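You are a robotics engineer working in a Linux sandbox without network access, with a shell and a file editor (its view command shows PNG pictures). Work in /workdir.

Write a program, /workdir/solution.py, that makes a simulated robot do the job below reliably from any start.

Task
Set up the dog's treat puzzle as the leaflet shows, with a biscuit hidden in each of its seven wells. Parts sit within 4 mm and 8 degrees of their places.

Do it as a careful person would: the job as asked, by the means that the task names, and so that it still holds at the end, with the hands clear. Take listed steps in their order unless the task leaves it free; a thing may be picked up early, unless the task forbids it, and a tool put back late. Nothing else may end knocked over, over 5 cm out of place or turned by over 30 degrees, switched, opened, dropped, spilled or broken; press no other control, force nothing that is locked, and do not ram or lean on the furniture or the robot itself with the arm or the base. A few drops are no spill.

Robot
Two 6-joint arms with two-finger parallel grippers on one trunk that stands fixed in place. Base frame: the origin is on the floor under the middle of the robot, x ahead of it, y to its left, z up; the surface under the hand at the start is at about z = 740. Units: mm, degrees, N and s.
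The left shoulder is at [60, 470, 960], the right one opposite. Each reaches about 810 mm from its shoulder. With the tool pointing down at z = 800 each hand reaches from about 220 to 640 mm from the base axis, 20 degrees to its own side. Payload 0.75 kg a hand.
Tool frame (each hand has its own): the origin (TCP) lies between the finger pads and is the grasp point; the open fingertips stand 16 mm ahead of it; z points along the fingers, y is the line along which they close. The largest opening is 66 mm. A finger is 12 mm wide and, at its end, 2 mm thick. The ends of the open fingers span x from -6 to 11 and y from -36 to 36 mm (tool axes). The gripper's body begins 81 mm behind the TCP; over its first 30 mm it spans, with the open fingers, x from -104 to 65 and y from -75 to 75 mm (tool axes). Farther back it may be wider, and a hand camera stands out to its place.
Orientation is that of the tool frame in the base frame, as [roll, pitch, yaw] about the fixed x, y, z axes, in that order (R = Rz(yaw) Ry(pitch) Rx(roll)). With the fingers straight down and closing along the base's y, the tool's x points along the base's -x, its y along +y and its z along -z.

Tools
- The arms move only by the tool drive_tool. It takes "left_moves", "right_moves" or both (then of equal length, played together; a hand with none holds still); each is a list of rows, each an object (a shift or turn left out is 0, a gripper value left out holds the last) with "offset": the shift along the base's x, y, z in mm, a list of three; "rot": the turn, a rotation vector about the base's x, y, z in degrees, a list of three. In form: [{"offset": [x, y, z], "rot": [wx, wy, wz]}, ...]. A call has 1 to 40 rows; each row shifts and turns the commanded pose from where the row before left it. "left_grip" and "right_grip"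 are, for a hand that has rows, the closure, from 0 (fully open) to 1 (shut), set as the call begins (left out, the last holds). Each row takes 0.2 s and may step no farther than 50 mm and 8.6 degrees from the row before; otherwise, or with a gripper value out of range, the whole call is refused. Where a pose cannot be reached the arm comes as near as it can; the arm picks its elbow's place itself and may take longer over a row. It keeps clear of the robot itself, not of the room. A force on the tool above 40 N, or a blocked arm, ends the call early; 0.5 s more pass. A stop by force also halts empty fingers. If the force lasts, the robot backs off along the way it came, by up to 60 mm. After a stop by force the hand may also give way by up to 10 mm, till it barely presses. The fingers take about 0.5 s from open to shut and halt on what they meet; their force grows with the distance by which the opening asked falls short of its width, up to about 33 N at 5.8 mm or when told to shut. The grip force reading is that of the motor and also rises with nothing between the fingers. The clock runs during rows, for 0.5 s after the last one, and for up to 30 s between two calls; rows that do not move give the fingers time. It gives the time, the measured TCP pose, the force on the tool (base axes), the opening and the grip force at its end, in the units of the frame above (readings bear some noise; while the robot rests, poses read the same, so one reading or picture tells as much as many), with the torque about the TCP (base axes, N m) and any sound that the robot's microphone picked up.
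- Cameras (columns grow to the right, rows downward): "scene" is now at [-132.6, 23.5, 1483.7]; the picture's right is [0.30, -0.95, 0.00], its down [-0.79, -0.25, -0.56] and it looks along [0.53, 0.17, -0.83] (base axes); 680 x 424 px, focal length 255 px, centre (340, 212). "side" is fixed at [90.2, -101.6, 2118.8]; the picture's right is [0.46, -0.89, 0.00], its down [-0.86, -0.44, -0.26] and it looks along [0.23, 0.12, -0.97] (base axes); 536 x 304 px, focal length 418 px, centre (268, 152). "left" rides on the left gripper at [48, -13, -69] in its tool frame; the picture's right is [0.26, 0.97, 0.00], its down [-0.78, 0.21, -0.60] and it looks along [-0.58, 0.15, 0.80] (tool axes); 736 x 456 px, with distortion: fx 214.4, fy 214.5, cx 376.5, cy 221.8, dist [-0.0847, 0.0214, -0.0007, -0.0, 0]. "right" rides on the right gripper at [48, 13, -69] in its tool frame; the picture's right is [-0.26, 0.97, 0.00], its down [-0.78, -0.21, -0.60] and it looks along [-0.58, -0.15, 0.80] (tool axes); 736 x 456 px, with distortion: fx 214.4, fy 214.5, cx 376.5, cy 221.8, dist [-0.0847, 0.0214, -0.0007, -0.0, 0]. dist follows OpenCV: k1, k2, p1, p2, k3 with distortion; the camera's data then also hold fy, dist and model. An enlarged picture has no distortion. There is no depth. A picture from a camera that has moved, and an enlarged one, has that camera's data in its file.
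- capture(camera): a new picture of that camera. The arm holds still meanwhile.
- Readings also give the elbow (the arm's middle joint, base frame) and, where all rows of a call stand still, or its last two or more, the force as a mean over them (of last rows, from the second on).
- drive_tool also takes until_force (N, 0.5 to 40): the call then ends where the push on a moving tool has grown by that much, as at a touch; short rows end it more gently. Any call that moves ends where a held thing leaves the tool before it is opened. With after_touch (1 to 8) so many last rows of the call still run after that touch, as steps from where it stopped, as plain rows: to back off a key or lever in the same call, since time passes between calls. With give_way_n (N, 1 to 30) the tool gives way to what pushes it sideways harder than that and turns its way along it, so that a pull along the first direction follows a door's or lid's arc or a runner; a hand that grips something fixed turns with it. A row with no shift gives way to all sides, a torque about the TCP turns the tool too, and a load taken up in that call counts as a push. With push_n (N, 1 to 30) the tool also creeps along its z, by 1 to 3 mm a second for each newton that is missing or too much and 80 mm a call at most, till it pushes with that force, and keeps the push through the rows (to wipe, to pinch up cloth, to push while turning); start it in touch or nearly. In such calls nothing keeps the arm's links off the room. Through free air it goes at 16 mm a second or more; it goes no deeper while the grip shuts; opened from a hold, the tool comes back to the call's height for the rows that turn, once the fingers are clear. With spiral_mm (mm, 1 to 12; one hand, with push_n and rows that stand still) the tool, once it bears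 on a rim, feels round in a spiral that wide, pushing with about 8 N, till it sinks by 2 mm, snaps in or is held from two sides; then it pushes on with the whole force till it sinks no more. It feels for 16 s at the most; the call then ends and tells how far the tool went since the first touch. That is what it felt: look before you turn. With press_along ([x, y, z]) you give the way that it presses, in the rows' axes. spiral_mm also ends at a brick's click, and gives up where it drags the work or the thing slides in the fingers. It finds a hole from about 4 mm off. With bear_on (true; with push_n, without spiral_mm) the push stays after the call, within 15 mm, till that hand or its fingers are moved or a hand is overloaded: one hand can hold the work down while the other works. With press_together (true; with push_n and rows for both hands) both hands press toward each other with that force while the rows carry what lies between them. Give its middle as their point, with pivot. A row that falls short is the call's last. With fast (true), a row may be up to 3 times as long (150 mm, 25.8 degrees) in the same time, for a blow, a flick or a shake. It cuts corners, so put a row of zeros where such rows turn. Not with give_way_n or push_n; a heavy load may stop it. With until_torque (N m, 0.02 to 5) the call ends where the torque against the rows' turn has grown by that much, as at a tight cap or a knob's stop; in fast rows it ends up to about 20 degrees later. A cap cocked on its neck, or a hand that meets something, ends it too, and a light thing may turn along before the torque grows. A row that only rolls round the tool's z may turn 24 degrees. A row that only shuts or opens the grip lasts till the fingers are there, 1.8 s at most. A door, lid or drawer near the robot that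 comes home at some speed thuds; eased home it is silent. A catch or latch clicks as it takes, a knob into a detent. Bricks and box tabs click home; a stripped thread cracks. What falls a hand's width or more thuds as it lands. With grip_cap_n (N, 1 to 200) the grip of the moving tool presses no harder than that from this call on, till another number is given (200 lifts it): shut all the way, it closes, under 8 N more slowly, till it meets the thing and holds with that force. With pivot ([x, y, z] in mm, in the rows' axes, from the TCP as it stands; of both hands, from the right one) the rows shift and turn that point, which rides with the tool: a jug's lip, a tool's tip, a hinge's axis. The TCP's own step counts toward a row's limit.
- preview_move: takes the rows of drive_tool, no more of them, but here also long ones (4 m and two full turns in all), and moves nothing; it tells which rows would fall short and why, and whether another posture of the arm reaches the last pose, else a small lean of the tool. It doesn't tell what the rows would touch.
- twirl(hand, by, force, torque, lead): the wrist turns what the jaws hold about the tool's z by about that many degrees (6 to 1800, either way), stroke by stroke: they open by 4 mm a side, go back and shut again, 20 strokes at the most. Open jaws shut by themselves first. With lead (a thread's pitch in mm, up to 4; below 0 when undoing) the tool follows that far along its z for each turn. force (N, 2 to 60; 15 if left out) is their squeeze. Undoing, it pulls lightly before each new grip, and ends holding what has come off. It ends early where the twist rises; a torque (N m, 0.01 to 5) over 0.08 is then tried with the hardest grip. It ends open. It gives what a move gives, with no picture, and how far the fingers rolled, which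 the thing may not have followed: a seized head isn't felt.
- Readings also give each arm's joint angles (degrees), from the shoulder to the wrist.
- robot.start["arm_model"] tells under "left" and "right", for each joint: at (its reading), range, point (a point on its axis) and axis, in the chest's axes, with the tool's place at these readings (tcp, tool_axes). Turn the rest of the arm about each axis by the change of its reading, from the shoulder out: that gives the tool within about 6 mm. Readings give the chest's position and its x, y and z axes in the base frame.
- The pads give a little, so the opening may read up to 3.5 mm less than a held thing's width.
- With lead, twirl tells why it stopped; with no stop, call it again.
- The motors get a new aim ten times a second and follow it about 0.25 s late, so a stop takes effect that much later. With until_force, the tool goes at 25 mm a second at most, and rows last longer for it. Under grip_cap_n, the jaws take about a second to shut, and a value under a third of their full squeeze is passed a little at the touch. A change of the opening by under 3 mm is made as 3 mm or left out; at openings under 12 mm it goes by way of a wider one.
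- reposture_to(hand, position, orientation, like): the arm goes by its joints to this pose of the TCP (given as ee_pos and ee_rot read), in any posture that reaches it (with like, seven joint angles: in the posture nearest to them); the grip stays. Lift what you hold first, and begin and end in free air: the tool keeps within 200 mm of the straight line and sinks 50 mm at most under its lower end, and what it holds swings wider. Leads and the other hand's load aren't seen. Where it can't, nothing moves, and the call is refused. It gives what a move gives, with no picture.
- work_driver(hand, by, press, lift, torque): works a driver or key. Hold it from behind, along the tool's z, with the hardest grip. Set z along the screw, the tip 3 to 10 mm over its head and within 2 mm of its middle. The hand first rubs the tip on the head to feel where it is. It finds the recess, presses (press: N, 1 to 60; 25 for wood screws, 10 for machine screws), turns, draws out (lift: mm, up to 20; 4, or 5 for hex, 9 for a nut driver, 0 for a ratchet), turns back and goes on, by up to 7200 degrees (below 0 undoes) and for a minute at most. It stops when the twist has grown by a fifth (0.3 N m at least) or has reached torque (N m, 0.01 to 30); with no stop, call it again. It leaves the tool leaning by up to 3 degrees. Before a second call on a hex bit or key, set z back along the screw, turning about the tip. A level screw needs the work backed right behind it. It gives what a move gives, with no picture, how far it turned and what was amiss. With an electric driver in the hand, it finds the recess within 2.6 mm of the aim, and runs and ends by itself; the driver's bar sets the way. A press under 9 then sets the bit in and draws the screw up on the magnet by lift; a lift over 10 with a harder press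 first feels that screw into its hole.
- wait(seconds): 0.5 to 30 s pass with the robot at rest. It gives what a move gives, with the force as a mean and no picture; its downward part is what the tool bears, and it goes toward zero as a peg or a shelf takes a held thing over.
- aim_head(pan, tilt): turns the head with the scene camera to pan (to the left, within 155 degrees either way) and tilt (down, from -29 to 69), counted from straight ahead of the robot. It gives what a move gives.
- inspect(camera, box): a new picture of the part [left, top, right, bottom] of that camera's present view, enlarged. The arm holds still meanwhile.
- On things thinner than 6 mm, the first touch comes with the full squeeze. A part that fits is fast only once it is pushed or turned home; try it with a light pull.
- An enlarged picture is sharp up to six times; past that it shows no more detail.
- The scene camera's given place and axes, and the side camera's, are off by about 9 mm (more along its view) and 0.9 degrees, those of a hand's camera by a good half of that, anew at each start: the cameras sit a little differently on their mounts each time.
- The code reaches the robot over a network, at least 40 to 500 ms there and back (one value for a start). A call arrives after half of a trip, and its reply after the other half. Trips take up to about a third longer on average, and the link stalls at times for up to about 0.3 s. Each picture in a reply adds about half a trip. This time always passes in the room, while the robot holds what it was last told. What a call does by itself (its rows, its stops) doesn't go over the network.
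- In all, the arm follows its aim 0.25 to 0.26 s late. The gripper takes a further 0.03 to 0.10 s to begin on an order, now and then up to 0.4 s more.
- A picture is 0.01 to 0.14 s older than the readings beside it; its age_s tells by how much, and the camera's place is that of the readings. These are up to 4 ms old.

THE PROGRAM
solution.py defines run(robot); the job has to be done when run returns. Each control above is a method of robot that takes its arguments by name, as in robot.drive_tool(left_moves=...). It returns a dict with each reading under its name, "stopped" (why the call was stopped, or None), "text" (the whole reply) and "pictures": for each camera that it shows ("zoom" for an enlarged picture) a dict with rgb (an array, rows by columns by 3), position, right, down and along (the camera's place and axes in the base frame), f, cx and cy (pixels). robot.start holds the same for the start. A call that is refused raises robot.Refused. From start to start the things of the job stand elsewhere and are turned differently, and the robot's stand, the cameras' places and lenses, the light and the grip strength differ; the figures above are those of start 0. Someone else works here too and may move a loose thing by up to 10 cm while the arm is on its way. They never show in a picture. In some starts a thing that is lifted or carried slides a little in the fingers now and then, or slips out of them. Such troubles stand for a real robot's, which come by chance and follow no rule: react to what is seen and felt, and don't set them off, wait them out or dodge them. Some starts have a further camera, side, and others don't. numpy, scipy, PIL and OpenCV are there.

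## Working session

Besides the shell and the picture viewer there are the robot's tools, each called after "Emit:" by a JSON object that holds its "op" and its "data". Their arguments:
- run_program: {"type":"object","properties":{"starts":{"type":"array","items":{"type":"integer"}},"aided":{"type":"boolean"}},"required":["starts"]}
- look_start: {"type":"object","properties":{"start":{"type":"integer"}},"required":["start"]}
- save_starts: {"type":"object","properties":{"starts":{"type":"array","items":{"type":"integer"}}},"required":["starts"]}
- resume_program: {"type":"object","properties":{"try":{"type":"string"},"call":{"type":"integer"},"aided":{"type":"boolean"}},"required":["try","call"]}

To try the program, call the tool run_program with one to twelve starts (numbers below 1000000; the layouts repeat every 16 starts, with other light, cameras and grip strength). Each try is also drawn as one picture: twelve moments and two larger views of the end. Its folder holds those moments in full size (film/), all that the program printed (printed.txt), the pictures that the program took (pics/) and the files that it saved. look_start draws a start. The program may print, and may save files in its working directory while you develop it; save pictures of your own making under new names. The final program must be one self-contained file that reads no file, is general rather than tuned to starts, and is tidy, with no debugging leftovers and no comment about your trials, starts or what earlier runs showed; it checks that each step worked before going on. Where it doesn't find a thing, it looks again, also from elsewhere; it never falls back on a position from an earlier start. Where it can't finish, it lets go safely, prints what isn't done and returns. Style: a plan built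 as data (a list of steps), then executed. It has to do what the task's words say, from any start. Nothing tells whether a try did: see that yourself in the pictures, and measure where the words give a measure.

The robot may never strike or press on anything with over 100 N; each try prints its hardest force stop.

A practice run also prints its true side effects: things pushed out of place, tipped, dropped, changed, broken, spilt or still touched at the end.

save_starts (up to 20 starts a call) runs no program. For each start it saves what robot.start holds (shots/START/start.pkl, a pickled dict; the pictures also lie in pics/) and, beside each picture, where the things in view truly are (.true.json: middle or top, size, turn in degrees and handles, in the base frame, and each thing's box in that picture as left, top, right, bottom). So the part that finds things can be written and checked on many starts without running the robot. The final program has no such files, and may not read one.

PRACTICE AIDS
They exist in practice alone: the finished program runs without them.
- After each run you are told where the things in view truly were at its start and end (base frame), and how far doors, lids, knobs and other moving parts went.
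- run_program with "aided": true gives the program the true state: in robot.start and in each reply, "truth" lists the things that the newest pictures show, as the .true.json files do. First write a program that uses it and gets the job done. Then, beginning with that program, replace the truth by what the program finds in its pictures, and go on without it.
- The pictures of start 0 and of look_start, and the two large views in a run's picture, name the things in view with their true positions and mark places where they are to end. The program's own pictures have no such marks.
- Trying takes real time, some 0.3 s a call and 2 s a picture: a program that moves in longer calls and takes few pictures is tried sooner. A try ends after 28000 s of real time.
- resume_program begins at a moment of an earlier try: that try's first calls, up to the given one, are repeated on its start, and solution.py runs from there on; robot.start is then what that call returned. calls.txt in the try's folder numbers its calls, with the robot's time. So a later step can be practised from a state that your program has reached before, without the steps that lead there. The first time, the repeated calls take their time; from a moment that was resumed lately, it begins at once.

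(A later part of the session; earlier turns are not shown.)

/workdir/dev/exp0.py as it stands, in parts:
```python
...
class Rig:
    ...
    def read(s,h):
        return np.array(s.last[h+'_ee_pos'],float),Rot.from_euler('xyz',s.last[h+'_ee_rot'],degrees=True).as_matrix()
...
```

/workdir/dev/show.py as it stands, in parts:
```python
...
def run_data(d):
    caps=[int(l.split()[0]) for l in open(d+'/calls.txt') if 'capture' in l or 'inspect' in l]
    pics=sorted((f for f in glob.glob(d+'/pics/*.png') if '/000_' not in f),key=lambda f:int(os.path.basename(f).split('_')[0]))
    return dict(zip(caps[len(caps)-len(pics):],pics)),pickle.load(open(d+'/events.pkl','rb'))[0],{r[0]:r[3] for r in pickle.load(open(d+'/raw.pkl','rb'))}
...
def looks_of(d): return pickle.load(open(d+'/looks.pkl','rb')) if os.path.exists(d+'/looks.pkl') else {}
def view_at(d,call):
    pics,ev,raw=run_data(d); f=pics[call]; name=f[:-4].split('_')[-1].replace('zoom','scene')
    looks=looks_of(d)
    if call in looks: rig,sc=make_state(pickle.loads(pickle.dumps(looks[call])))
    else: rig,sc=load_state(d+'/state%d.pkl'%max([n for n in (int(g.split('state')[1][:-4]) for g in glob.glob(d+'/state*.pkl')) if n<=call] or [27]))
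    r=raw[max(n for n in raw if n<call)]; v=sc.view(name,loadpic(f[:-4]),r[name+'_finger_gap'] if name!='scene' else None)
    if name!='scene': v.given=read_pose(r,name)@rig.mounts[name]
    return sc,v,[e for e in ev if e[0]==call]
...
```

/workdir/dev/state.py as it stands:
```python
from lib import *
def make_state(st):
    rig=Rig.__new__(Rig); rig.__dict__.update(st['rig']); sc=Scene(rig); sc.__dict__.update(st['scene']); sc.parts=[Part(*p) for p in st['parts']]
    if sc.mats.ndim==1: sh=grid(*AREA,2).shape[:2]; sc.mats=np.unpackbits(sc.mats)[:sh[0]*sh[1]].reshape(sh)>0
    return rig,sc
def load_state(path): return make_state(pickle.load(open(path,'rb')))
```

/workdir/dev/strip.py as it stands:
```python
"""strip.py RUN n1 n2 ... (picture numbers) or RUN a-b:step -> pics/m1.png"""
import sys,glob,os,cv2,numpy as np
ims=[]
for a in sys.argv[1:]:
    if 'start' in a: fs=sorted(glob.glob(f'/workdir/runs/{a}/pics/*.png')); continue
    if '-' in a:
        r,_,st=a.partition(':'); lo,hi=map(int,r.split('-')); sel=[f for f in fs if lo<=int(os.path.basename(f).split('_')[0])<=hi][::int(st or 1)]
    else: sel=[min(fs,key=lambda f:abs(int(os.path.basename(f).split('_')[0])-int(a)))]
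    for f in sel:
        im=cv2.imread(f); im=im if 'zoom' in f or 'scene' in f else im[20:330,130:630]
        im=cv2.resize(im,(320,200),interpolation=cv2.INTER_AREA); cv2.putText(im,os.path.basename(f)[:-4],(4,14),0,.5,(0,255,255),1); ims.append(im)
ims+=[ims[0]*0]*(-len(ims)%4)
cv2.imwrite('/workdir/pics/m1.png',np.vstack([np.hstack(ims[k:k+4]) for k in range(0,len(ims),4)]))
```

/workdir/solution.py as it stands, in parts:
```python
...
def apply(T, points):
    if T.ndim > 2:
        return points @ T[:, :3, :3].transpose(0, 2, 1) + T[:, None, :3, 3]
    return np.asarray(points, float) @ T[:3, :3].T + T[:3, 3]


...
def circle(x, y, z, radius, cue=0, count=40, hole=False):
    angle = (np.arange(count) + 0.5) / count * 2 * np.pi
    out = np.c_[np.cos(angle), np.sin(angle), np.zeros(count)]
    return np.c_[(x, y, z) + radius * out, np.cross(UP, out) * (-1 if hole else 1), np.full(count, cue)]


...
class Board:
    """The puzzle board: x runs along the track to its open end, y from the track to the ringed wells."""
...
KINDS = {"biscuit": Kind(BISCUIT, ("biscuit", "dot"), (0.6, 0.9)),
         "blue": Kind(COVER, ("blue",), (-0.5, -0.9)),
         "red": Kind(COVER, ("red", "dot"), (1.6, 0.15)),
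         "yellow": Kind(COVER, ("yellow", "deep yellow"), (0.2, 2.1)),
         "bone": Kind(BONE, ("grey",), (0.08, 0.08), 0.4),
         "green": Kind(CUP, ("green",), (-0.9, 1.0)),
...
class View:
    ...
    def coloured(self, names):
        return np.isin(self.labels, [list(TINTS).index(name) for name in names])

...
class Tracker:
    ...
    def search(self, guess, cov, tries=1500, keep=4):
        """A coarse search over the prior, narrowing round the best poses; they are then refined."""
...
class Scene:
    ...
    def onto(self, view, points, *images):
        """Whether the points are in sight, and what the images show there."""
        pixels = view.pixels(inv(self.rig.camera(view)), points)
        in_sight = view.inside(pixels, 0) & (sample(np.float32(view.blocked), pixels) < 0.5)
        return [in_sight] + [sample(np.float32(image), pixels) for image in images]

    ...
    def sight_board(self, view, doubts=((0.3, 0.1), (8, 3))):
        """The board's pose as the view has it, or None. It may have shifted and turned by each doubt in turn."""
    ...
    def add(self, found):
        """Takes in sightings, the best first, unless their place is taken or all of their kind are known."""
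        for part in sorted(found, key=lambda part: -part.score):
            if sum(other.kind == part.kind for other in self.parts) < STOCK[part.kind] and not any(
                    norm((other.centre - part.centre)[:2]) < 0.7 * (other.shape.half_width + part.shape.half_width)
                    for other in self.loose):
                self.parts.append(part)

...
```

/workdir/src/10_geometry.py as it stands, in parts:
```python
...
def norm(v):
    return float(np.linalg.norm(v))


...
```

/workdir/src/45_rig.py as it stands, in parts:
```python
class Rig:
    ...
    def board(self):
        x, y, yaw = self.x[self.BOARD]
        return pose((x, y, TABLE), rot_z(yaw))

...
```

Emit:
{"op": "run_program", "data": {"starts": [106,107,108,109,110,111,112,113,114,115]}}

```text
start 106: the program ran to its end; ended at 1097 s after 376 calls; force stops 0; side effects: none; picture: runs/024_start106/film.png
truly, at the start (base frame, mm): dog puzzle board middle [453.0, -7.0, 759.0], turned -91.0 degrees; round dog biscuit middle [386.0, -531.0, 747.0], turned 127.0 degrees; round dog biscuit middle [311.0, -120.0, 747.0], turned -135.0 degrees; round dog biscuit middle [704.0, -335.0, 747.0], turned 165.0 degrees; round dog biscuit middle [499.0, -241.0, 754.0], turned -175.0 degrees; round dog biscuit middle [404.0, -278.0, 754.0], turned 88.0 degrees; round dog biscuit middle [580.0, -196.0, 752.0], turned -145.0 degrees; round dog biscuit middle [542.0, -261.0, 754.0], turned 66.0 degrees; blue sliding cover middle [664.0, 307.0, 753.0], turned -42.0 degrees; red sliding cover middle [483.0, 201.0, 760.0], turned -10.0 degrees; yellow sliding cover middle [297.0, 324.0, 759.0], turned -21.0 degrees; bone stop block middle [484.0, 308.0, 761.0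], turned -136.0 degrees; green hiding cup middle [388.0, 406.0, 762.0], turned -169.0 degrees; orange hiding cup middle [557.0, 177.0, 769.0], turned 139.0 degrees; orange hiding cup middle [281.0, -342.0, 762.0], turned -153.0 degrees; green hiding cup middle [511.0, -547.0, 762.0], turned 137.0 degrees
truly, at the end (base frame, mm): dog puzzle board middle [452.0, -6.0, 759.0], turned -91.0 degrees; round dog biscuit middle [410.0, -33.0, 757.0], turned 123.0 degrees; round dog biscuit middle [501.0, 89.0, 757.0], turned -104.0 degrees; round dog biscuit middle [497.0, -40.0, 757.0], turned -159.0 degrees; round dog biscuit middle [409.0, 21.0, 757.0], turned 163.0 degrees; round dog biscuit middle [411.0, 76.0, 757.0], turned 158.0 degrees; round dog biscuit middle [496.0, -102.0, 757.0], turned -39.0 degrees; round dog biscuit middle [498.0, 23.0, 757.0], turned 113.0 degrees; blue sliding cover middle [412.0, 77.0, 781.0], turned -91.0 degrees; red sliding cover middle [409.0, 24.0, 781.0], turned -91.0 degrees; yellow sliding cover middle [409.0, -29.0, 781.0], turned -91.0 degrees; bone stop block middle [407.0, -87.0, 782.0], turned 88.0 degrees; green hiding cup middle [501.0, 88.0, 790.0], turned 158.0 degrees; orange hiding cup middle [498.0, 25.0, 790.0], turned 117.0 degrees; orange hiding cup middle [497.0, -39.0, 790.0], turned 96.0 degrees; green hiding cup middle [495.0, -104.0, 790.0], turned -174.0 degrees

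start 107: the program ran to its end; ended at 1012 s after 349 calls; force stops 0; side effects: none; picture: runs/024_start107/film.png
truly, at the start (base frame, mm): dog puzzle board middle [439.0, 31.0, 759.0], turned -86.0 degrees; round dog biscuit middle [504.0, -295.0, 754.0], turned 162.0 degrees; round dog biscuit middle [270.0, -184.0, 747.0], turned 65.0 degrees; round dog biscuit middle [595.0, -92.0, 747.0], turned -16.0 degrees; round dog biscuit middle [289.0, -285.0, 747.0], turned 63.0 degrees; round dog biscuit middle [402.0, -230.0, 754.0], turned 90.0 degrees; round dog biscuit middle [293.0, -74.0, 747.0], turned 64.0 degrees; round dog biscuit middle [475.0, -220.0, 754.0], turned -87.0 degrees; blue sliding cover middle [400.0, 276.0, 760.0], turned 115.0 degrees; red sliding cover middle [454.0, 491.0, 753.0], turned 104.0 degrees; yellow sliding cover middle [315.0, 214.0, 760.0], turned 82.0 degrees; bone stop block middle [297.0, 356.0, 760.0], turned 149.0 degrees; green hiding cup middle [628.0, 491.0, 762.0], turned -28.0 degrees; orange hiding cup middle [707.0, 385.0, 762.0], turned -108.0 degrees; orange hiding cup middle [443.0, -159.0, 769.0], turned -148.0 degrees; green hiding cup middle [630.0, -509.0, 762.0], turned 153.0 degrees
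truly, at the end (base frame, mm): dog puzzle board middle [439.0, 31.0, 759.0], turned -86.0 degrees; round dog biscuit middle [395.0, 56.0, 757.0], turned 165.0 degrees; round dog biscuit middle [397.0, 0.0, 757.0], turned -3.0 degrees; round dog biscuit middle [487.0, 2.0, 757.0], turned -6.0 degrees; round dog biscuit middle [490.0, -62.0, 757.0], turned 107.0 degrees; round dog biscuit middle [483.0, 66.0, 757.0], turned 131.0 degrees; round dog biscuit middle [477.0, 131.0, 757.0], turned 97.0 degrees; round dog biscuit middle [389.0, 109.0, 757.0], turned -3.0 degrees; blue sliding cover middle [391.0, 110.0, 781.0], turned 94.0 degrees; red sliding cover middle [395.0, 57.0, 781.0], turned 94.0 degrees; yellow sliding cover middle [397.0, 4.0, 781.0], turned 94.0 degrees; bone stop block middle [401.0, -52.0, 782.0], turned -86.0 degrees; green hiding cup middle [478.0, 131.0, 790.0], turned -64.0 degrees; orange hiding cup middle [482.0, 67.0, 790.0], turned -146.0 degrees; orange hiding cup middle [486.0, 2.0, 790.0], turned -113.0 degrees; green hiding cup middle [491.0, -62.0, 790.0], turned -162.0 degrees

start 108: the program ran to its end; ended at 893 s after 355 calls; force stops 0; side effects: none; picture: runs/024_start108/film.png
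truly, at the start (base frame, mm): dog puzzle board middle [502.0, 33.0, 759.0], turned -90.0 degrees; round dog biscuit middle [390.0, -421.0, 747.0], turned -143.0 degrees; round dog biscuit middle [358.0, -8.0, 747.0], turned -75.0 degrees; round dog biscuit middle [498.0, -297.0, 754.0], turned -41.0 degrees; round dog biscuit middle [342.0, 70.0, 747.0], turned 180.0 degrees; round dog biscuit middle [452.0, -230.0, 754.0], turned 90.0 degrees; round dog biscuit middle [570.0, -382.0, 747.0], turned 12.0 degrees; round dog biscuit middle [726.0, -237.0, 747.0], turned -155.0 degrees; blue sliding cover middle [526.0, 230.0, 760.0], turned 131.0 degrees; red sliding cover middle [364.0, 438.0, 753.0], turned -146.0 degrees; yellow sliding cover middle [366.0, 234.0, 760.0], turned -148.0 degrees; bone stop block middle [647.0, 153.0, 754.0], turned -101.0 degrees; green hiding cup middle [496.0, 343.0, 769.0], turned -122.0 degrees; orange hiding cup middle [672.0, 423.0, 762.0], turned -177.0 degrees; orange hiding cup middle [486.0, -428.0, 762.0], turned -52.0 degrees; green hiding cup middle [309.0, -282.0, 762.0], turned 24.0 degrees
truly, at the end (base frame, mm): dog puzzle board middle [502.0, 33.0, 759.0], turned -90.0 degrees; round dog biscuit middle [548.0, -62.0, 757.0], turned 176.0 degrees; round dog biscuit middle [547.0, 129.0, 757.0], turned -56.0 degrees; round dog biscuit middle [458.0, 61.0, 757.0], turned 55.0 degrees; round dog biscuit middle [458.0, 115.0, 757.0], turned -118.0 degrees; round dog biscuit middle [457.0, 5.0, 757.0], turned 102.0 degrees; round dog biscuit middle [547.0, 66.0, 757.0], turned 83.0 degrees; round dog biscuit middle [547.0, 0.0, 757.0], turned -169.0 degrees; blue sliding cover middle [460.0, 115.0, 781.0],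 turned 90.0 degrees; red sliding cover middle [460.0, 62.0, 781.0], turned 90.0 degrees; yellow sliding cover middle [458.0, 9.0, 781.0], turned -90.0 degrees; bone stop block middle [458.0, -48.0, 782.0], turned 90.0 degrees; green hiding cup middle [547.0, 129.0, 790.0], turned -141.0 degrees; orange hiding cup middle [548.0, 65.0, 790.0], turned 140.0 degrees; orange hiding cup middle [547.0, 0.0, 790.0], turned 60.0 degrees; green hiding cup middle [548.0, -64.0, 790.0], turned 94.0 degrees

start 109: the program ran to its end; ended at 920 s after 380 calls; force stops 0; side effects: none; picture: runs/024_start109/film.png
truly, at the start (base frame, mm): dog puzzle board middle [475.0, -13.0, 759.0], turned -83.0 degrees; round dog biscuit middle [328.0, -59.0, 747.0], turned -17.0 degrees; round dog biscuit middle [399.0, -491.0, 747.0], turned 17.0 degrees; round dog biscuit middle [302.0, -130.0, 747.0], turned -116.0 degrees; round dog biscuit middle [274.0, -264.0, 747.0], turned -23.0 degrees; round dog biscuit middle [402.0, -280.0, 754.0], turned 90.0 degrees; round dog biscuit middle [395.0, -386.0, 752.0], turned -177.0 degrees; round dog biscuit middle [441.0, -545.0, 747.0], turned 139.0 degrees; blue sliding cover middle [487.0, 180.0, 760.0], turned 25.0 degrees; red sliding cover middle [310.0, 201.0, 760.0], turned -116.0 degrees; yellow sliding cover middle [319.0, 76.0, 753.0], turned -5.0 degrees; bone stop block middle [465.0, 461.0, 754.0], turned -98.0 degrees; green hiding cup middle [557.0, 292.0, 769.0], turned -9.0 degrees; orange hiding cup middle [638.0, 392.0, 762.0], turned -68.0 degrees; orange hiding cup middle [536.0, -378.0, 769.0], turned 39.0 degrees; green hiding cup middle [552.0, -215.0, 769.0], turned 76.0 degrees
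truly, at the end (base frame, mm): dog puzzle board middle [474.0, -13.0, 759.0], turned -83.0 degrees; round dog biscuit middle [510.0, 89.0, 757.0], turned -1.0 degrees; round dog biscuit middle [434.0, -45.0, 757.0], turned 43.0 degrees; round dog biscuit middle [421.0, 63.0, 757.0], turned -49.0 degrees; round dog biscuit middle [532.0, -102.0, 757.0], turned -106.0 degrees; round dog biscuit middle [429.0, 9.0, 757.0], turned 56.0 degrees; round dog biscuit middle [523.0, -41.0, 757.0], turned -41.0 degrees; round dog biscuit middle [515.0, 25.0, 757.0], turned -136.0 degrees; blue sliding cover middle [421.0, 63.0, 781.0], turned -83.0 degrees; red sliding cover middle [427.0, 11.0, 781.0], turned -83.0 degrees; yellow sliding cover middle [435.0, -42.0, 781.0], turned -83.0 degrees; bone stop block middle [440.0, -98.0, 782.0], turned 97.0 degrees; green hiding cup middle [508.0, 88.0, 790.0], turned -31.0 degrees; orange hiding cup middle [516.0, 25.0, 790.0], turned -103.0 degrees; orange hiding cup middle [524.0, -39.0, 790.0], turned 48.0 degrees; green hiding cup middle [531.0, -103.0, 790.0], turned 83.0 degrees

start 110: the program ran to its end; ended at 884 s after 354 calls; force stops 0; side effects: none; picture: runs/024_start110/film.png
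truly, at the start (base frame, mm): dog puzzle board middle [446.0, 11.0, 759.0], turned -90.0 degrees; round dog biscuit middle [451.0, -475.0, 747.0], turned -103.0 degrees; round dog biscuit middle [272.0, -142.0, 747.0], turned -76.0 degrees; round dog biscuit middle [318.0, -19.0, 747.0], turned -52.0 degrees; round dog biscuit middle [286.0, 85.0, 747.0], turned -48.0 degrees; round dog biscuit middle [402.0, -280.0, 754.0], turned 90.0 degrees; round dog biscuit middle [317.0, -322.0, 754.0], turned -39.0 degrees; round dog biscuit middle [645.0, -482.0, 747.0], turned 153.0 degrees; blue sliding cover middle [440.0, 205.0, 760.0], turned -90.0 degrees; red sliding cover middle [309.0, 223.0, 760.0], turned -83.0 degrees; yellow sliding cover middle [461.0, 444.0, 753.0], turned -112.0 degrees; bone stop block middle [340.0, 348.0, 760.0], turned -77.0 degrees; green hiding cup middle [554.0, 359.0, 766.0], turned 1.0 degrees; orange hiding cup middle [604.0, 126.0, 762.0], turned 80.0 degrees; orange hiding cup middle [506.0, -302.0, 769.0], turned -149.0 degrees; green hiding cup middle [603.0, 51.0, 762.0], turned -32.0 degrees
truly, at the end (base frame, mm): dog puzzle board middle [446.0, 11.0, 759.0], turned -90.0 degrees; round dog biscuit middle [403.0, -17.0, 757.0], turned -93.0 degrees; round dog biscuit middle [491.0, 43.0, 757.0], turned -31.0 degrees; round dog biscuit middle [403.0, 92.0, 757.0], turned -23.0 degrees; round dog biscuit middle [493.0, 106.0, 757.0], turned -30.0 degrees; round dog biscuit middle [492.0, -22.0, 757.0], turned 65.0 degrees; round dog biscuit middle [491.0, -85.0, 757.0], turned -33.0 degrees; round dog biscuit middle [402.0, 37.0, 757.0], turned 162.0 degrees; blue sliding cover middle [405.0, 93.0, 781.0], turned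 -90.0 degrees; red sliding cover middle [403.0, 40.0, 781.0], turned -90.0 degrees; yellow sliding cover middle [402.0, -13.0, 781.0], turned -90.0 degrees; bone stop block middle [403.0, -70.0, 782.0], turned 90.0 degrees; green hiding cup middle [492.0, 107.0, 790.0], turned -38.0 degrees; orange hiding cup middle [492.0, 43.0, 790.0], turned 61.0 degrees; orange hiding cup middle [492.0, -22.0, 790.0], turned -116.0 degrees; green hiding cup middle [491.0, -86.0, 790.0], turned -100.0 degrees

start 111: the program ran to its end; ended at 906 s after 376 calls; force stops 0; side effects: none; picture: runs/024_start111/film.png
truly, at the start (base frame, mm): dog puzzle board middle [450.0, -110.0, 759.0], turned -90.0 degrees; round dog biscuit middle [277.0, -447.0, 747.0], turned -28.0 degrees; round dog biscuit middle [563.0, -524.0, 747.0], turned -125.0 degrees; round dog biscuit middle [354.0, -371.0, 754.0], turned 107.0 degrees; round dog biscuit middle [532.0, -288.0, 754.0], turned -49.0 degrees; round dog biscuit middle [402.0, -380.0, 754.0], turned 90.0 degrees; round dog biscuit middle [632.0, -304.0, 747.0], turned -70.0 degrees; round dog biscuit middle [676.0, -487.0, 747.0], turned -94.0 degrees; blue sliding cover middle [519.0, 131.0, 760.0], turned 77.0 degrees; red sliding cover middle [518.0, 218.0, 760.0], turned -178.0 degrees; yellow sliding cover middle [310.0, -129.0, 753.0], turned -17.0 degrees; bone stop block middle [413.0, 213.0, 761.0], turned -70.0 degrees; green hiding cup middle [377.0, 299.0, 762.0], turned -53.0 degrees; orange hiding cup middle [301.0, -22.0, 762.0], turned -37.0 degrees; orange hiding cup middle [344.0, -272.0, 768.0], turned 166.0 degrees; green hiding cup middle [619.0, -167.0, 762.0], turned 175.0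 degrees
truly, at the end (base frame, mm): dog puzzle board middle [450.0, -110.0, 759.0], turned -90.0 degrees; round dog biscuit middle [495.0, -207.0, 757.0], turned -6.0 degrees; round dog biscuit middle [495.0, -78.0, 757.0], turned -75.0 degrees; round dog biscuit middle [406.0, -137.0, 757.0], turned 96.0 degrees; round dog biscuit middle [406.0, -30.0, 757.0], turned -58.0 degrees; round dog biscuit middle [406.0, -84.0, 757.0], turned 79.0 degrees; round dog biscuit middle [495.0, -142.0, 757.0], turned -37.0 degrees; round dog biscuit middle [495.0, -15.0, 757.0], turned -44.0 degrees; blue sliding cover middle [407.0, -29.0, 781.0], turned 92.0 degrees; red sliding cover middle [407.0, -83.0, 781.0], turned 90.0 degrees; yellow sliding cover middle [406.0, -136.0, 781.0], turned -90.0 degrees; bone stop block middle [406.0, -190.0, 782.0], turned 90.0 degrees; green hiding cup middle [495.0, -206.0, 790.0], turned -104.0 degrees; orange hiding cup middle [496.0, -79.0, 790.0], turned -58.0 degrees; orange hiding cup middle [495.0, -143.0, 790.0], turned 95.0 degrees; green hiding cup middle [496.0, -14.0, 790.0], turned -166.0 degrees
Setback: a orange part is not where it was

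start 112: the program ran to its end; ended at 978 s after 396 calls; force stops 0; side effects: none; picture: runs/024_start112/film.png
truly, at the start (base frame, mm): dog puzzle board middle [458.0, -20.0, 759.0], turned -89.0 degrees; round dog biscuit middle [302.0, -101.0, 747.0], turned 102.0 degrees; round dog biscuit middle [527.0, -290.0, 754.0], turned -160.0 degrees; round dog biscuit middle [297.0, -40.0, 747.0], turned -101.0 degrees; round dog biscuit middle [456.0, -317.0, 754.0], turned -144.0 degrees; round dog biscuit middle [402.0, -280.0, 754.0], turned 90.0 degrees; round dog biscuit middle [337.0, -145.0, 747.0], turned -177.0 degrees; round dog biscuit middle [418.0, -236.0, 754.0], turned 137.0 degrees; blue sliding cover middle [296.0, 189.0, 759.0], turned 117.0 degrees; red sliding cover middle [586.0, 297.0, 759.0], turned -25.0 degrees; yellow sliding cover middle [298.0, 96.0, 753.0], turned 115.0 degrees; bone stop block middle [440.0, 300.0, 761.0], turned -91.0 degrees; green hiding cup middle [597.0, 100.0, 762.0], turned -91.0 degrees; orange hiding cup middle [360.0, 446.0, 762.0], turned -4.0 degrees; orange hiding cup middle [601.0, -141.0, 762.0], turned -91.0 degrees; green hiding cup middle [280.0, -264.0, 762.0], turned 30.0 degrees
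truly, at the end (base frame, mm): dog puzzle board middle [458.0, -20.0, 759.0], turned -89.0 degrees; round dog biscuit middle [414.0, 60.0, 757.0], turned 161.0 degrees; round dog biscuit middle [503.0, 11.0, 757.0], turned -99.0 degrees; round dog biscuit middle [502.0, 76.0, 757.0], turned -124.0 degrees; round dog biscuit middle [415.0, -49.0, 757.0], turned -154.0 degrees; round dog biscuit middle [505.0, -117.0, 757.0], turned 26.0 degrees; round dog biscuit middle [503.0, -53.0, 757.0], turned 173.0 degrees; round dog biscuit middle [414.0, 5.0, 757.0], turned 113.0 degrees; blue sliding cover middle [413.0, 61.0, 781.0], turned 91.0 degrees; red sliding cover middle [414.0, 8.0, 781.0], turned -89.0 degrees; yellow sliding cover middle [416.0, -45.0, 781.0], turned 91.0 degrees; bone stop block middle [415.0, -102.0, 782.0], turned 91.0 degrees; green hiding cup middle [503.0, 77.0, 790.0], turned -92.0 degrees; orange hiding cup middle [505.0, -52.0, 790.0], turned -85.0 degrees; orange hiding cup middle [503.0, 12.0, 790.0], turned -70.0 degrees; green hiding cup middle [504.0, -116.0, 790.0], turned 30.0 degrees
Setback: a biscuit part is not where it was

start 113: the program ran to its end; ended at 885 s after 358 calls; force stops 0; side effects: none; picture: runs/024_start113/film.png
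truly, at the start (base frame, mm): dog puzzle board middle [440.0, -57.0, 759.0], turned -89.0 degrees; round dog biscuit middle [458.0, -371.0, 754.0], turned -20.0 degrees; round dog biscuit middle [299.0, -487.0, 747.0], turned -125.0 degrees; round dog biscuit middle [507.0, -354.0, 754.0], turned -65.0 degrees; round dog biscuit middle [308.0, -174.0, 747.0], turned 131.0 degrees; round dog biscuit middle [402.0, -330.0, 754.0], turned 90.0 degrees; round dog biscuit middle [548.0, -520.0, 747.0], turned 123.0 degrees; round dog biscuit middle [293.0, -399.0, 747.0], turned 166.0 degrees; blue sliding cover middle [289.0, 274.0, 758.0], turned 89.0 degrees; red sliding cover middle [658.0, 337.0, 753.0], turned -134.0 degrees; yellow sliding cover middle [415.0, 144.0, 760.0], turned 136.0 degrees; bone stop block middle [502.0, 234.0, 761.0], turned -112.0 degrees; green hiding cup middle [699.0, 220.0, 762.0], turned -46.0 degrees; orange hiding cup middle [282.0, 59.0, 762.0], turned -97.0 degrees; orange hiding cup middle [375.0, -238.0, 769.0], turned -119.0 degrees; green hiding cup middle [631.0, -422.0, 762.0], turned -127.0 degrees
truly, at the end (base frame, mm): dog puzzle board middle [440.0, -57.0, 759.0], turned -89.0 degrees; round dog biscuit middle [397.0, -87.0, 757.0], turned -18.0 degrees; round dog biscuit middle [486.0, -89.0, 757.0], turned -84.0 degrees; round dog biscuit middle [394.0, 21.0, 757.0], turned -54.0 degrees; round dog biscuit middle [486.0, -24.0, 757.0], turned -175.0 degrees; round dog biscuit middle [396.0, -32.0, 757.0], turned 81.0 degrees; round dog biscuit middle [487.0, -153.0, 757.0], turned -125.0 degrees; blue sliding cover middle [394.0, 24.0, 781.0], turned 91.0 degrees; red sliding cover middle [396.0, -29.0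, 781.0], turned 91.0 degrees; yellow sliding cover middle [398.0, -82.0, 781.0], turned 91.0 degrees; bone stop block middle [398.0, -140.0, 782.0], turned 91.0 degrees; green hiding cup middle [482.0, 40.0, 790.0], turned -84.0 degrees; orange hiding cup middle [484.0, -25.0, 790.0], turned -114.0 degrees; orange hiding cup middle [487.0, -87.0, 790.0], turned -119.0 degrees; green hiding cup middle [488.0, -153.0, 790.0], turned -84.0 degrees; biscuit mat middle [440.0, -330.0, 743.0], turned -90.0 degrees

start 114: the program ran to its end; ended at 1035 s after 363 calls; force stops 0; side effects: none; picture: runs/024_start114/film.png
truly, at the start (base frame, mm): dog puzzle board middle [444.0, 6.0, 759.0], turned -90.0 degrees; round dog biscuit middle [558.0, -169.0, 751.0], turned 157.0 degrees; round dog biscuit middle [473.0, -332.0, 754.0], turned -152.0 degrees; round dog biscuit middle [407.0, -470.0, 747.0], turned 121.0 degrees; round dog biscuit middle [527.0, -236.0, 754.0], turned 84.0 degrees; round dog biscuit middle [402.0, -280.0, 754.0], turned 90.0 degrees; round dog biscuit middle [290.0, -432.0, 747.0], turned -110.0 degrees; round dog biscuit middle [307.0, -80.0, 747.0], turned 148.0 degrees; blue sliding cover middle [304.0, 91.0, 753.0], turned 13.0 degrees; red sliding cover middle [530.0, 278.0, 760.0], turned 44.0 degrees; yellow sliding cover middle [344.0, 244.0, 760.0], turned -170.0 degrees; bone stop block middle [375.0, 369.0, 758.0], turned 66.0 degrees; green hiding cup middle [711.0, 241.0, 762.0], turned 35.0 degrees; orange hiding cup middle [560.0, 383.0, 762.0], turned 41.0 degrees; orange hiding cup middle [702.0, -342.0, 762.0], turned -113.0 degrees; green hiding cup middle [282.0, -177.0, 762.0], turned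 -68.0 degrees
truly, at the end (base frame, mm): dog puzzle board middle [444.0, 6.0, 759.0], turned -90.0 degrees; round dog biscuit middle [401.0, 86.0, 757.0], turned 145.0 degrees; round dog biscuit middle [400.0, -22.0, 757.0], turned -163.0 degrees; round dog biscuit middle [489.0, -26.0, 757.0], turned 127.0 degrees; round dog biscuit middle [488.0, 39.0, 757.0], turned 137.0 degrees; round dog biscuit middle [400.0, 32.0, 757.0], turned 19.0 degrees; round dog biscuit middle [489.0, 102.0, 757.0], turned 172.0 degrees; blue sliding cover middle [401.0, 88.0, 781.0], turned -90.0 degrees; red sliding cover middle [400.0, 35.0, 781.0], turned 90.0 degrees; yellow sliding cover middle [402.0, -18.0, 781.0], turned 90.0 degrees; bone stop block middle [402.0, -75.0, 782.0], turned -90.0 degrees; green hiding cup middle [491.0, -89.0, 790.0], turned 26.0 degrees; orange hiding cup middle [490.0, 40.0, 790.0], turned 1.0 degrees; orange hiding cup middle [490.0, -25.0, 790.0], turned -72.0 degrees; green hiding cup middle [489.0, 104.0, 790.0], turned -26.0 degrees; biscuit mat middle [440.0, -280.0, 743.0], turned -90.0 degrees

start 115: the program ran to its end; ended at 899 s after 356 calls; force stops 0; side effects: none; picture: runs/024_start115/film.png
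truly, at the start (base frame, mm): dog puzzle board middle [450.0, -10.0, 759.0], turned -90.0 degrees; round dog biscuit middle [340.0, -455.0, 747.0], turned 177.0 degrees; round dog biscuit middle [416.0, -213.0, 754.0], turned -108.0 degrees; round dog biscuit middle [269.0, -188.0, 747.0], turned 57.0 degrees; round dog biscuit middle [443.0, -391.0, 751.0], turned 70.0 degrees; round dog biscuit middle [402.0, -280.0, 754.0], turned 90.0 degrees; round dog biscuit middle [746.0, -461.0, 747.0], turned -108.0 degrees; round dog biscuit middle [526.0, -372.0, 754.0], turned 35.0 degrees; blue sliding cover middle [691.0, 418.0, 753.0], turned 65.0 degrees; red sliding cover middle [490.0, 162.0, 760.0], turned -93.0 degrees; yellow sliding cover middle [309.0, 94.0, 753.0], turned 135.0 degrees; bone stop block middle [682.0, 270.0, 754.0], turned -125.0 degrees; green hiding cup middle [445.0, 454.0, 762.0], turned 18.0 degrees; orange hiding cup middle [337.0, 175.0, 769.0], turned -177.0 degrees; orange hiding cup middle [472.0, -274.0, 769.0], turned -119.0 degrees; green hiding cup middle [618.0, -79.0, 762.0], turned -6.0 degrees
truly, at the end (base frame, mm): dog puzzle board middle [450.0, -10.0, 759.0], turned -90.0 degrees; round dog biscuit middle [495.0, -44.0, 757.0], turned -63.0 degrees; round dog biscuit middle [406.0, 15.0, 757.0], turned -139.0 degrees; round dog biscuit middle [408.0, -37.0, 757.0], turned -23.0 degrees; round dog biscuit middle [495.0, 20.0, 757.0], turned -179.0 degrees; round dog biscuit middle [495.0, 87.0, 757.0], turned 142.0 degrees; round dog biscuit middle [494.0, -106.0, 757.0], turned -127.0 degrees; round dog biscuit middle [406.0, 72.0, 757.0], turned 137.0 degrees; blue sliding cover middle [406.0, 71.0, 781.0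], turned 90.0 degrees; red sliding cover middle [406.0, 18.0, 781.0], turned -90.0 degrees; yellow sliding cover middle [407.0, -35.0, 781.0], turned 90.0 degrees; bone stop block middle [407.0, -91.0, 782.0], turned 90.0 degrees; green hiding cup middle [496.0, 87.0, 790.0], turned -23.0 degrees; orange hiding cup middle [497.0, 22.0, 790.0], turned -149.0 degrees; orange hiding cup middle [496.0, -43.0, 790.0], turned -109.0 degrees; green hiding cup middle [495.0, -107.0, 790.0], turned -36.0 degrees
```

```bash
cd /workdir; cat > dev/measure.py <<'EOF'
import numpy as np
# start: board(x,y,yaw) | blue red yellow bone (x,y,yaw) | four cups (x,y)
D={100:"561 -120 -91|519 -38 -91 518 -91 -91 519 -144 -91 516 -201 89|606 -216 607 -153 609 -89 609 -26",
101:"500 90 -90|458 172 90 458 119 -90 458 66 -90 456 10 90|545 186 545 123 546 58 546 -6",
102:"474 -19 -86|424 59 94 429 6 -86 434 -47 -86 436 -104 -86|513 80 517 16 522 -48 527 -113",
103:"439 -5 -97|407 82 -97 399 29 83 392 -23 83 386 -81 83|472 -106 480 -42 488 20 496 84",
104:"450 -10 -90|406 72 90 406 19 90 408 -34 -90 406 -91 90|495 86 496 21 496 -42 496 -107",
105:"450 -10 -90|408 72 -90 406 19 -90 408 -34 -90 406 -92 -90|496 86 496 22 496 -43 496 -107",
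106:"452 -6 -91|412 77 -91 409 24 -91 409 -29 -91 407 -87 88|501 88 498 25 497 -39 495 -104",
107:"439 31 -86|391 110 94 395 57 94 397 4 94 401 -52 -86|478 131 482 67 486 2 491 -62",
108:"502 33 -90|460 115 90 460 62 90 458 9 -90 458 -48 90|547 129 548 65 547 0 548 -64",
109:"474 -13 -83|421 63 -83 427 11 -83 435 -42 -83 440 -98 97|508 88 516 25 524 -39 531 -103",
110:"446 11 -90|405 93 -90 403 40 -90 402 -13 -90 403 -70 90|492 107 492 43 492 -22 491 -86",
111:"450 -110 -90|407 -29 92 407 -83 90 406 -136 -90 406 -190 90|495 -206 496 -79 495 -143 496 -14",
112:"458 -20 -89|413 61 91 414 8 -89 416 -45 91 415 -102 91|503 77 505 -52 503 12 504 -116",
113:"440 -57 -89|394 24 91 396 -29 91 398 -82 91 398 -140 91|482 40 484 -25 487 -87 488 -153",
114:"444 6 -90|401 88 -90 400 35 90 402 -18 90 402 -75 -90|491 -89 490 40 490 -25 489 104",
115:"450 -10 -90|406 71 90 406 18 -90 407 -35 90 407 -91 90|496 87 497 22 496 -43 495 -107"}
for s,t in D.items():
    b,tr,c=[np.array(p.split(),float) for p in t.split('|')]; a=np.radians(b[2]); R=np.array([[np.cos(a),-np.sin(a)],[np.sin(a),np.cos(a)]])
    tr=tr.reshape(4,3); e=np.linalg.norm((tr[:,:2]-b[:2])@R-[(u,-43) for u in(-81,-27,27,81)],axis=1)
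    cu=(c.reshape(4,2)-b[:2])@R; cu=cu[np.argsort(cu[:,0])]; ec=np.linalg.norm(cu-[(u,46) for u in(-96,-32,32,96)],axis=1)
    print(s,'track',e.round(1),'turn',np.abs((tr[:,2]-b[2]+90)%180-90).max(),'cups',ec.max().round(1))
EOF
python3 dev/measure.py; for s in 113 114; do ls runs/024_start$s/pics | grep png | sed 's/.png//' | tail -42 | tr '\n' ' '; echo; done; python3 dev/strip.py 024_start113 250-330:7 024_start114 250-345:7
```

```text
100 track [0.5 1.3 2.7 1. ] turn 0.0 cups 1.5
101 track [1.4 2.2 3.2 1.4] turn 0.0 cups 1.4
102 track [1.5 1.1 2.2 1.4] turn 0.0 cups 1.5
103 track [1.6 2.1 3.7 1. ] turn 0.0 cups 1.3
104 track [1.4 2.2 3.2 1. ] turn 0.0 cups 1.0
105 track [1.4 2.2 3.2 1.4] turn 0.0 cups 1.0
106 track [2.  2.3 3.3 1. ] turn 1.0 cups 1.8
107 track [1.3 2.2 3.1 1.1] turn 0.0 cups 1.2
108 track [1.4 2.2 3.2 1. ] turn 0.0 cups 1.4
109 track [1.  2.7 3.1 1.4] turn 0.0 cups 0.7
110 track [2.2 2.  3.2 0. ] turn 0.0 cups 1.4
111 track [0.  0.  1.4 1.4] turn 2.0 cups 1.4
112 track [1.  1.8 2.8 1.4] turn 0.0 cups 1.9
113 track [1.8 1.8 2.8 1.3] turn 0.0 cups 2.3
114 track [1.  2.2 3.2 1. ] turn 0.0 cups 2.2
115 track [1.  1.4 2.  0. ] turn 0.0 cups 1.4
264_left 268_left 276_right 278_right 284_right 288_right 292_right 294_right 298_right 300_right 302_right 308_left 310_left 314_left 322_right 324_right 329_right 332_right 335_right 339_left 341_left 346_left 349_left 352_left 356_right 358_right 362_right 365_right 368_right 370_right 373_right 377_right 379_right 382_right 385_right 387_right 389_right 395_right 398_right 401_right 404_scene 405_zoom 
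253_left 256_left 259_right 264_right 266_right 268_right 273_left 276_left 281_left 289_right 291_right 296_right 300_right 303_right 308_left 312_right 317_left 321_right 323_right 327_right 335_left 337_left 342_left 346_left 350_left 352_left 354_left 359_left 362_left 365_left 369_right 371_right 379_right 382_right 385_right 389_left 391_left 401_left 405_left 408_left 412_scene 413_zoom 
```

View /workdir/pics/m1.png

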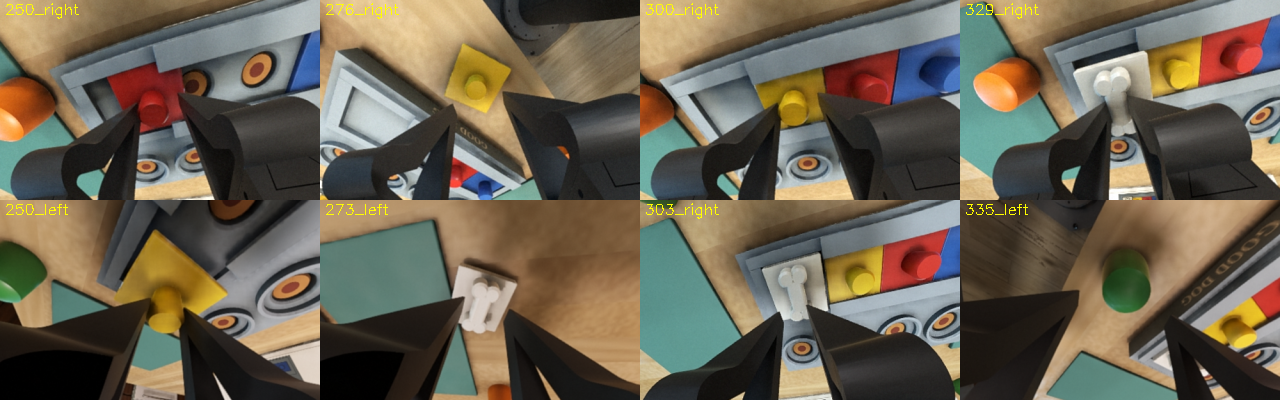

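```bash
cd /workdir && python3 dev/strip.py 024_start113 44-56 335 341 346 349 352; python3 - <<'EOF'
import json,glob
for f in sorted(glob.glob('/workdir/shots/0/pics/*.true.json')):
    d=json.load(open(f)); print(f,list(d)); 
    for k in d:
        if k!='things': print(k,str(d[k])[:600])
    print(d['things'][0]); print([t for t in d['things'] if 'yellow' in t['name']][:1])
    break
EOF
```

```text
/workdir/shots/0/pics/000_left.true.json ['time_s', 'things']
time_s 0.0
{'name': 'dog puzzle board', 'centre': [458.0, -20.0, 759.0], 'size': [260.0, 176.0, 39.0], 'yaw': -89.0, 'tilt': 0, 'foot_top_z': [740.0, 778.0], 'box': [200, 114, 362, 232]}
[{'name': 'yellow sliding cover', 'centre': [298.0, 96.0, 753.0], 'size': [53.0, 56.0, 27.0], 'yaw': 115.0, 'tilt': 0, 'foot_top_z': [740.0, 767.0], 'handles': [[298.0, 96.0, 758.0]], 'box': [344, 87, 383, 130]}]
```

View /workdir/pics/m1.png

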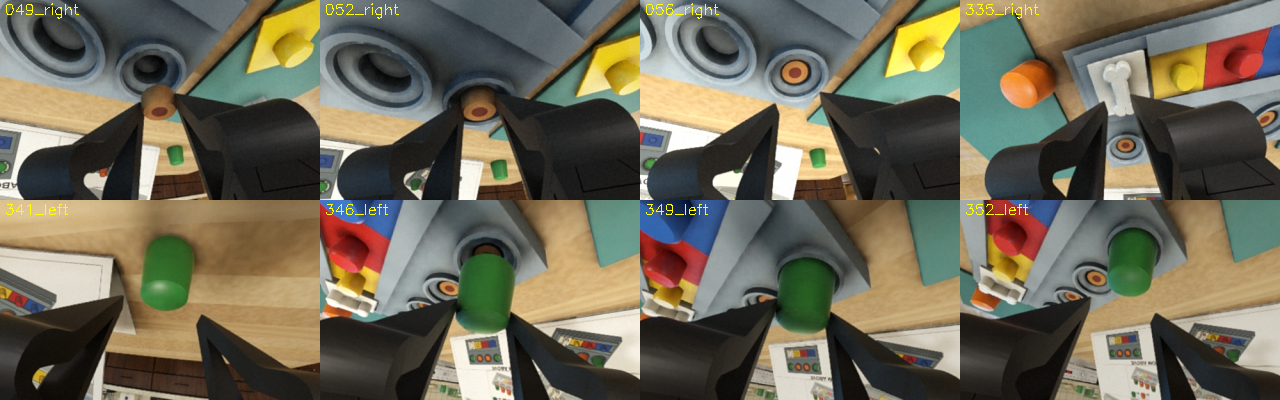

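View /workdir/start0/pics/000_scene.png

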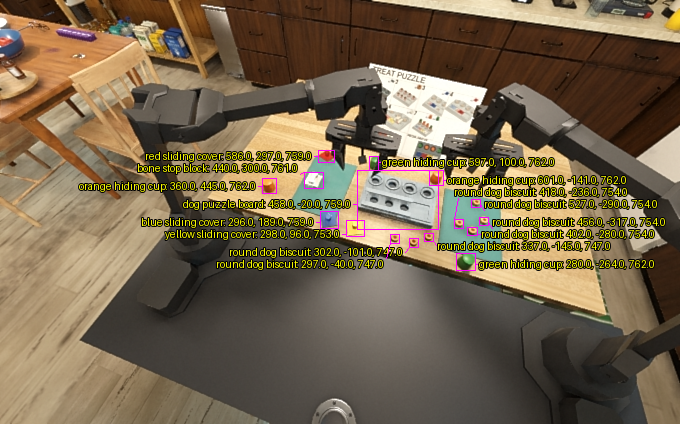

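```bash
cd /workdir; python3 - <<'EOF'
import ast,re,collections
s=open('solution.py').read(); t=ast.parse(s)
names=set()
for n in ast.walk(t):
    if isinstance(n,(ast.FunctionDef,ast.ClassDef)): names.add(n.name)
    if isinstance(n,ast.Name) and isinstance(n.ctx,ast.Store): names.add(n.id)
    if isinstance(n,ast.Attribute) and isinstance(n.ctx,ast.Store): names.add(n.attr)
    if isinstance(n,ast.arg): names.add(n.arg)
    if isinstance(n,ast.alias): names.add((n.asname or n.name))
print('used once:',[n for n in names if len(re.findall(r'\b'+re.escape(n)+r'\b',s))<2])
for f in ast.walk(t):
    if isinstance(f,ast.FunctionDef):
        st={n.id for n in ast.walk(f) if isinstance(n,ast.Name) and isinstance(n.ctx,ast.Store)}|{a.arg for a in f.args.args}
        ld={n.id for n in ast.walk(f) if isinstance(n,ast.Name) and isinstance(n.ctx,ast.Load)}
        if st-ld-{'self','_','cls'}: print(f.name,st-ld-{'self','_'})
L=s.split('\n'); print(collections.Counter(min(len(l)//10*10,140) for l in L if len(l)>=120)); print([(i+1,len(l)) for i,l in enumerate(L) if len(l)>130])
print([l for l in L if re.search(r'print\(|open\(|trial|start \d|run \d|debug|TODO',l)])
EOF
cat > dev/t18.py <<'EOF'
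from show import *
for d,call in (('020_start8',56),('020_start11',98),('021_start11',None),('022_start9',452),('014_start10',None),('014_start8',None)):
    pics=run_data('runs/'+d)[0]
    for c,f in pics.items():
        if 'zoom' not in f or c not in looks_of('runs/'+d): continue
        sc,v,ev=view_at('runs/'+d,c)
        if not [e for e in ev if e[2]=='board'] or sc.sight_board(v) is None: continue
        out=[]
        for w in sorted(Board.TRACK_WELLS+Board.RING_WELLS):
            mouth=apply(sc.rig.board,circle(*w,Board.DECK-1,7)[:,:3])[None]
            out.append(round(float(sc.onto(v,mouth,v.coloured(KINDS['biscuit'].tints))[1].mean()),2))
        print(d,c,out,len([p for p in sc.placed if p.kind=='biscuit']),len(sc.placed))
        if c>120 and d.startswith('020'): break
EOF
python3 dev/t18.py 2>&1 | tail -24
```

```text
used once: ['run', '__str__']
Counter({120: 30, 130: 10})
[(277, 135), (686, 135), (711, 131), (945, 134), (954, 131), (1031, 136), (1131, 137), (1320, 133)]
['def footprint(points, cell):', '            self.mats |= footprint(cv2.boxPoints(cv2.minAreaRect(patch)), 2)', '                under = footprint(points, 2)', '            foot, slope, under = scene.leaflet[0], scene.leaflet[2] - scene.leaflet[0], footprint(scene.leaflet, 2)', '                print(f"Setback: {setback}")', '        print(f"Stopped: {trouble}. Not done:", "; ".join(map(str, job.undone)))']
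020_start8 56 [1.0, 0.0, 0.0, 0.0, 0.0, 0.0, 0.0] 0 0
020_start8 97 [0.87, 0.0, 0.0, 0.0, 0.0, 0.0, 0.0] 0 0
020_start8 114 [0.87, 0.0, 0.0, 0.0, 0.0, 0.0, 0.0] 0 0
020_start8 129 [0.87, 0.0, 0.0, 0.0, 0.0, 0.0, 0.0] 0 0
020_start11 98 [1.0, 0.94, 0.0, 0.0, 0.0, 0.0, 0.0] 1 1
020_start11 106 [1.0, 0.98, 0.0, 0.0, 0.0, 0.0, 0.0] 1 1
020_start11 114 [1.0, 0.97, 0.0, 0.0, 0.0, 0.0, 0.0] 1 1
020_start11 122 [1.0, 0.94, 0.0, 0.0, 0.0, 0.0, 0.0] 1 1
021_start11 184 [1.0, 1.0, 1.0, 1.0, 1.0, 0.0, 0.0] 5 5
022_start9 452 [0.0, 0.0, 0.06, 0.0, 0.0, 0.0, 0.0] 7 14
022_start9 478 [0.0, 0.0, 0.01, 0.0, 0.0, 0.0, 0.0] 7 15
014_start10 49 [0.0, 0.0, 0.0, 0.0, 0.0, 0.0, 0.0] 0 0
014_start10 419 [0.0, 0.0, 0.01, 0.0, 0.0, 0.0, 0.0] 7 15
014_start8 355 [0.0, 0.0, 0.0, 0.0, 0.0, 0.0, 0.0] 7 15
```

```bash
cd /workdir && for n in 277 686 711 945 954 1031 1131 1320; do sed -n "${n}p" solution.py; done; grep -n 'Setback(\|GivingUp(' src/* | cut -c1-170; head -3 src/[2-7]*.py | cut -c1-100; tail -c 60 src/*.py | od -c | grep -c . >/dev/null
```

```text
COVER = Shape([box(26.5, 28, 0, 4.5, 0.8), turned([(10, 4.5), (10, 25.6), (8.6, 27)], count=24)], [(128, 0), (127, 90), (180, 0)], 180,
        self.note(self.robot.reposture_to(hand=self.side, position=T[:3, 3].tolist(), orientation=angles.tolist(), like=like.tolist()))
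            effort = np.r_[0, np.cumsum(np.maximum(np.linalg.norm(d[:, :3], axis=1) / step, np.linalg.norm(d[:, 3:], axis=1) / 5))]
            contours = cv2.findContours(np.uint8(grown(grown(mask & in_sight, -2), 2)), cv2.RETR_EXTERNAL, cv2.CHAIN_APPROX_SIMPLE)[0]
            foot = at_height(np.array(max(zip(corners, np.roll(corners, -1, 0)), key=lambda ends: ends[0][1] - ends[1][1])), TABLE)
            found = [near(part.centre, part.pose[:3, :3], 5, share * doubt) for part in sorted(found, key=lambda part: -part.score)[:4]]
    return [Grip(tilt, height - 3 * np.cos(tilt * DEG), width, force, azimuths, 3 * np.sin(tilt * DEG)) for tilt in range(-175, 180, 10)]
        return part.kind == self.kind and part.seat is not None and (part.shape is COVER or norm(part.seat[:2, 3] - self.place) < 20)
src/47_arm.py:2:class Setback(Exception):
src/47_arm.py:6:class GivingUp(Exception):
src/47_arm.py:70:                raise Setback(reply["stopped"] or "the arm fell short")
src/70_job.py:107:        raise GivingUp("the board was not found")
src/70_job.py:149:            raise Setback("the board is not where it was")
src/70_job.py:163:            raise Setback("the board is not where it was")
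src/70_job.py:172:        raise Setback(f"a {part.kind} part is not where it was")
src/70_job.py:188:            raise Setback("the part has left the hand")
src/70_job.py:258:            raise Setback(f"a {part.kind} part is out of reach")
src/70_job.py:303:            raise Setback(f"a {part.kind} part is out of reach")
src/70_job.py:390:                raise GivingUp(f"a {step.kind} part was not found")
src/70_job.py:422:            raise GivingUp("the track is out of reach")
src/70_job.py:485:                raise GivingUp(f"no way was found to {task}")
==> src/20_shapes.py <==
# ---------------------------------------------------------------- the things' shapes
# An edge point is a row: place (3), direction (3, anticlockwise round what it
# bounds as the camera sees it) and the number of the cue in which it shows.

==> src/30_vision.py <==
# ---------------------------------------------------------------- fitting shapes to pictures



==> src/40_kinematics.py <==
# ---------------------------------------------------------------- the arms

SHOULDERS = {"left": np.array([60.0, 470, 960]), "right": np.array([60.0, -470, 960])}

==> src/45_rig.py <==
class Rig:
    """A Kalman filter for the board's place and the errors of the joints' readings and the cameras'


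==> src/47_arm.py <==

class Setback(Exception):
    """Things are not as expected, so they have to be looked at anew."""

==> src/50_scene.py <==
# ---------------------------------------------------------------- what lies where

AREA = np.array([[150.0, -820.0], [1000.0, 820.0]])

==> src/60_planner.py <==

# ---------------------------------------------------------------- choosing grips and ways


==> src/70_job.py <==

# ---------------------------------------------------------------- the job
```

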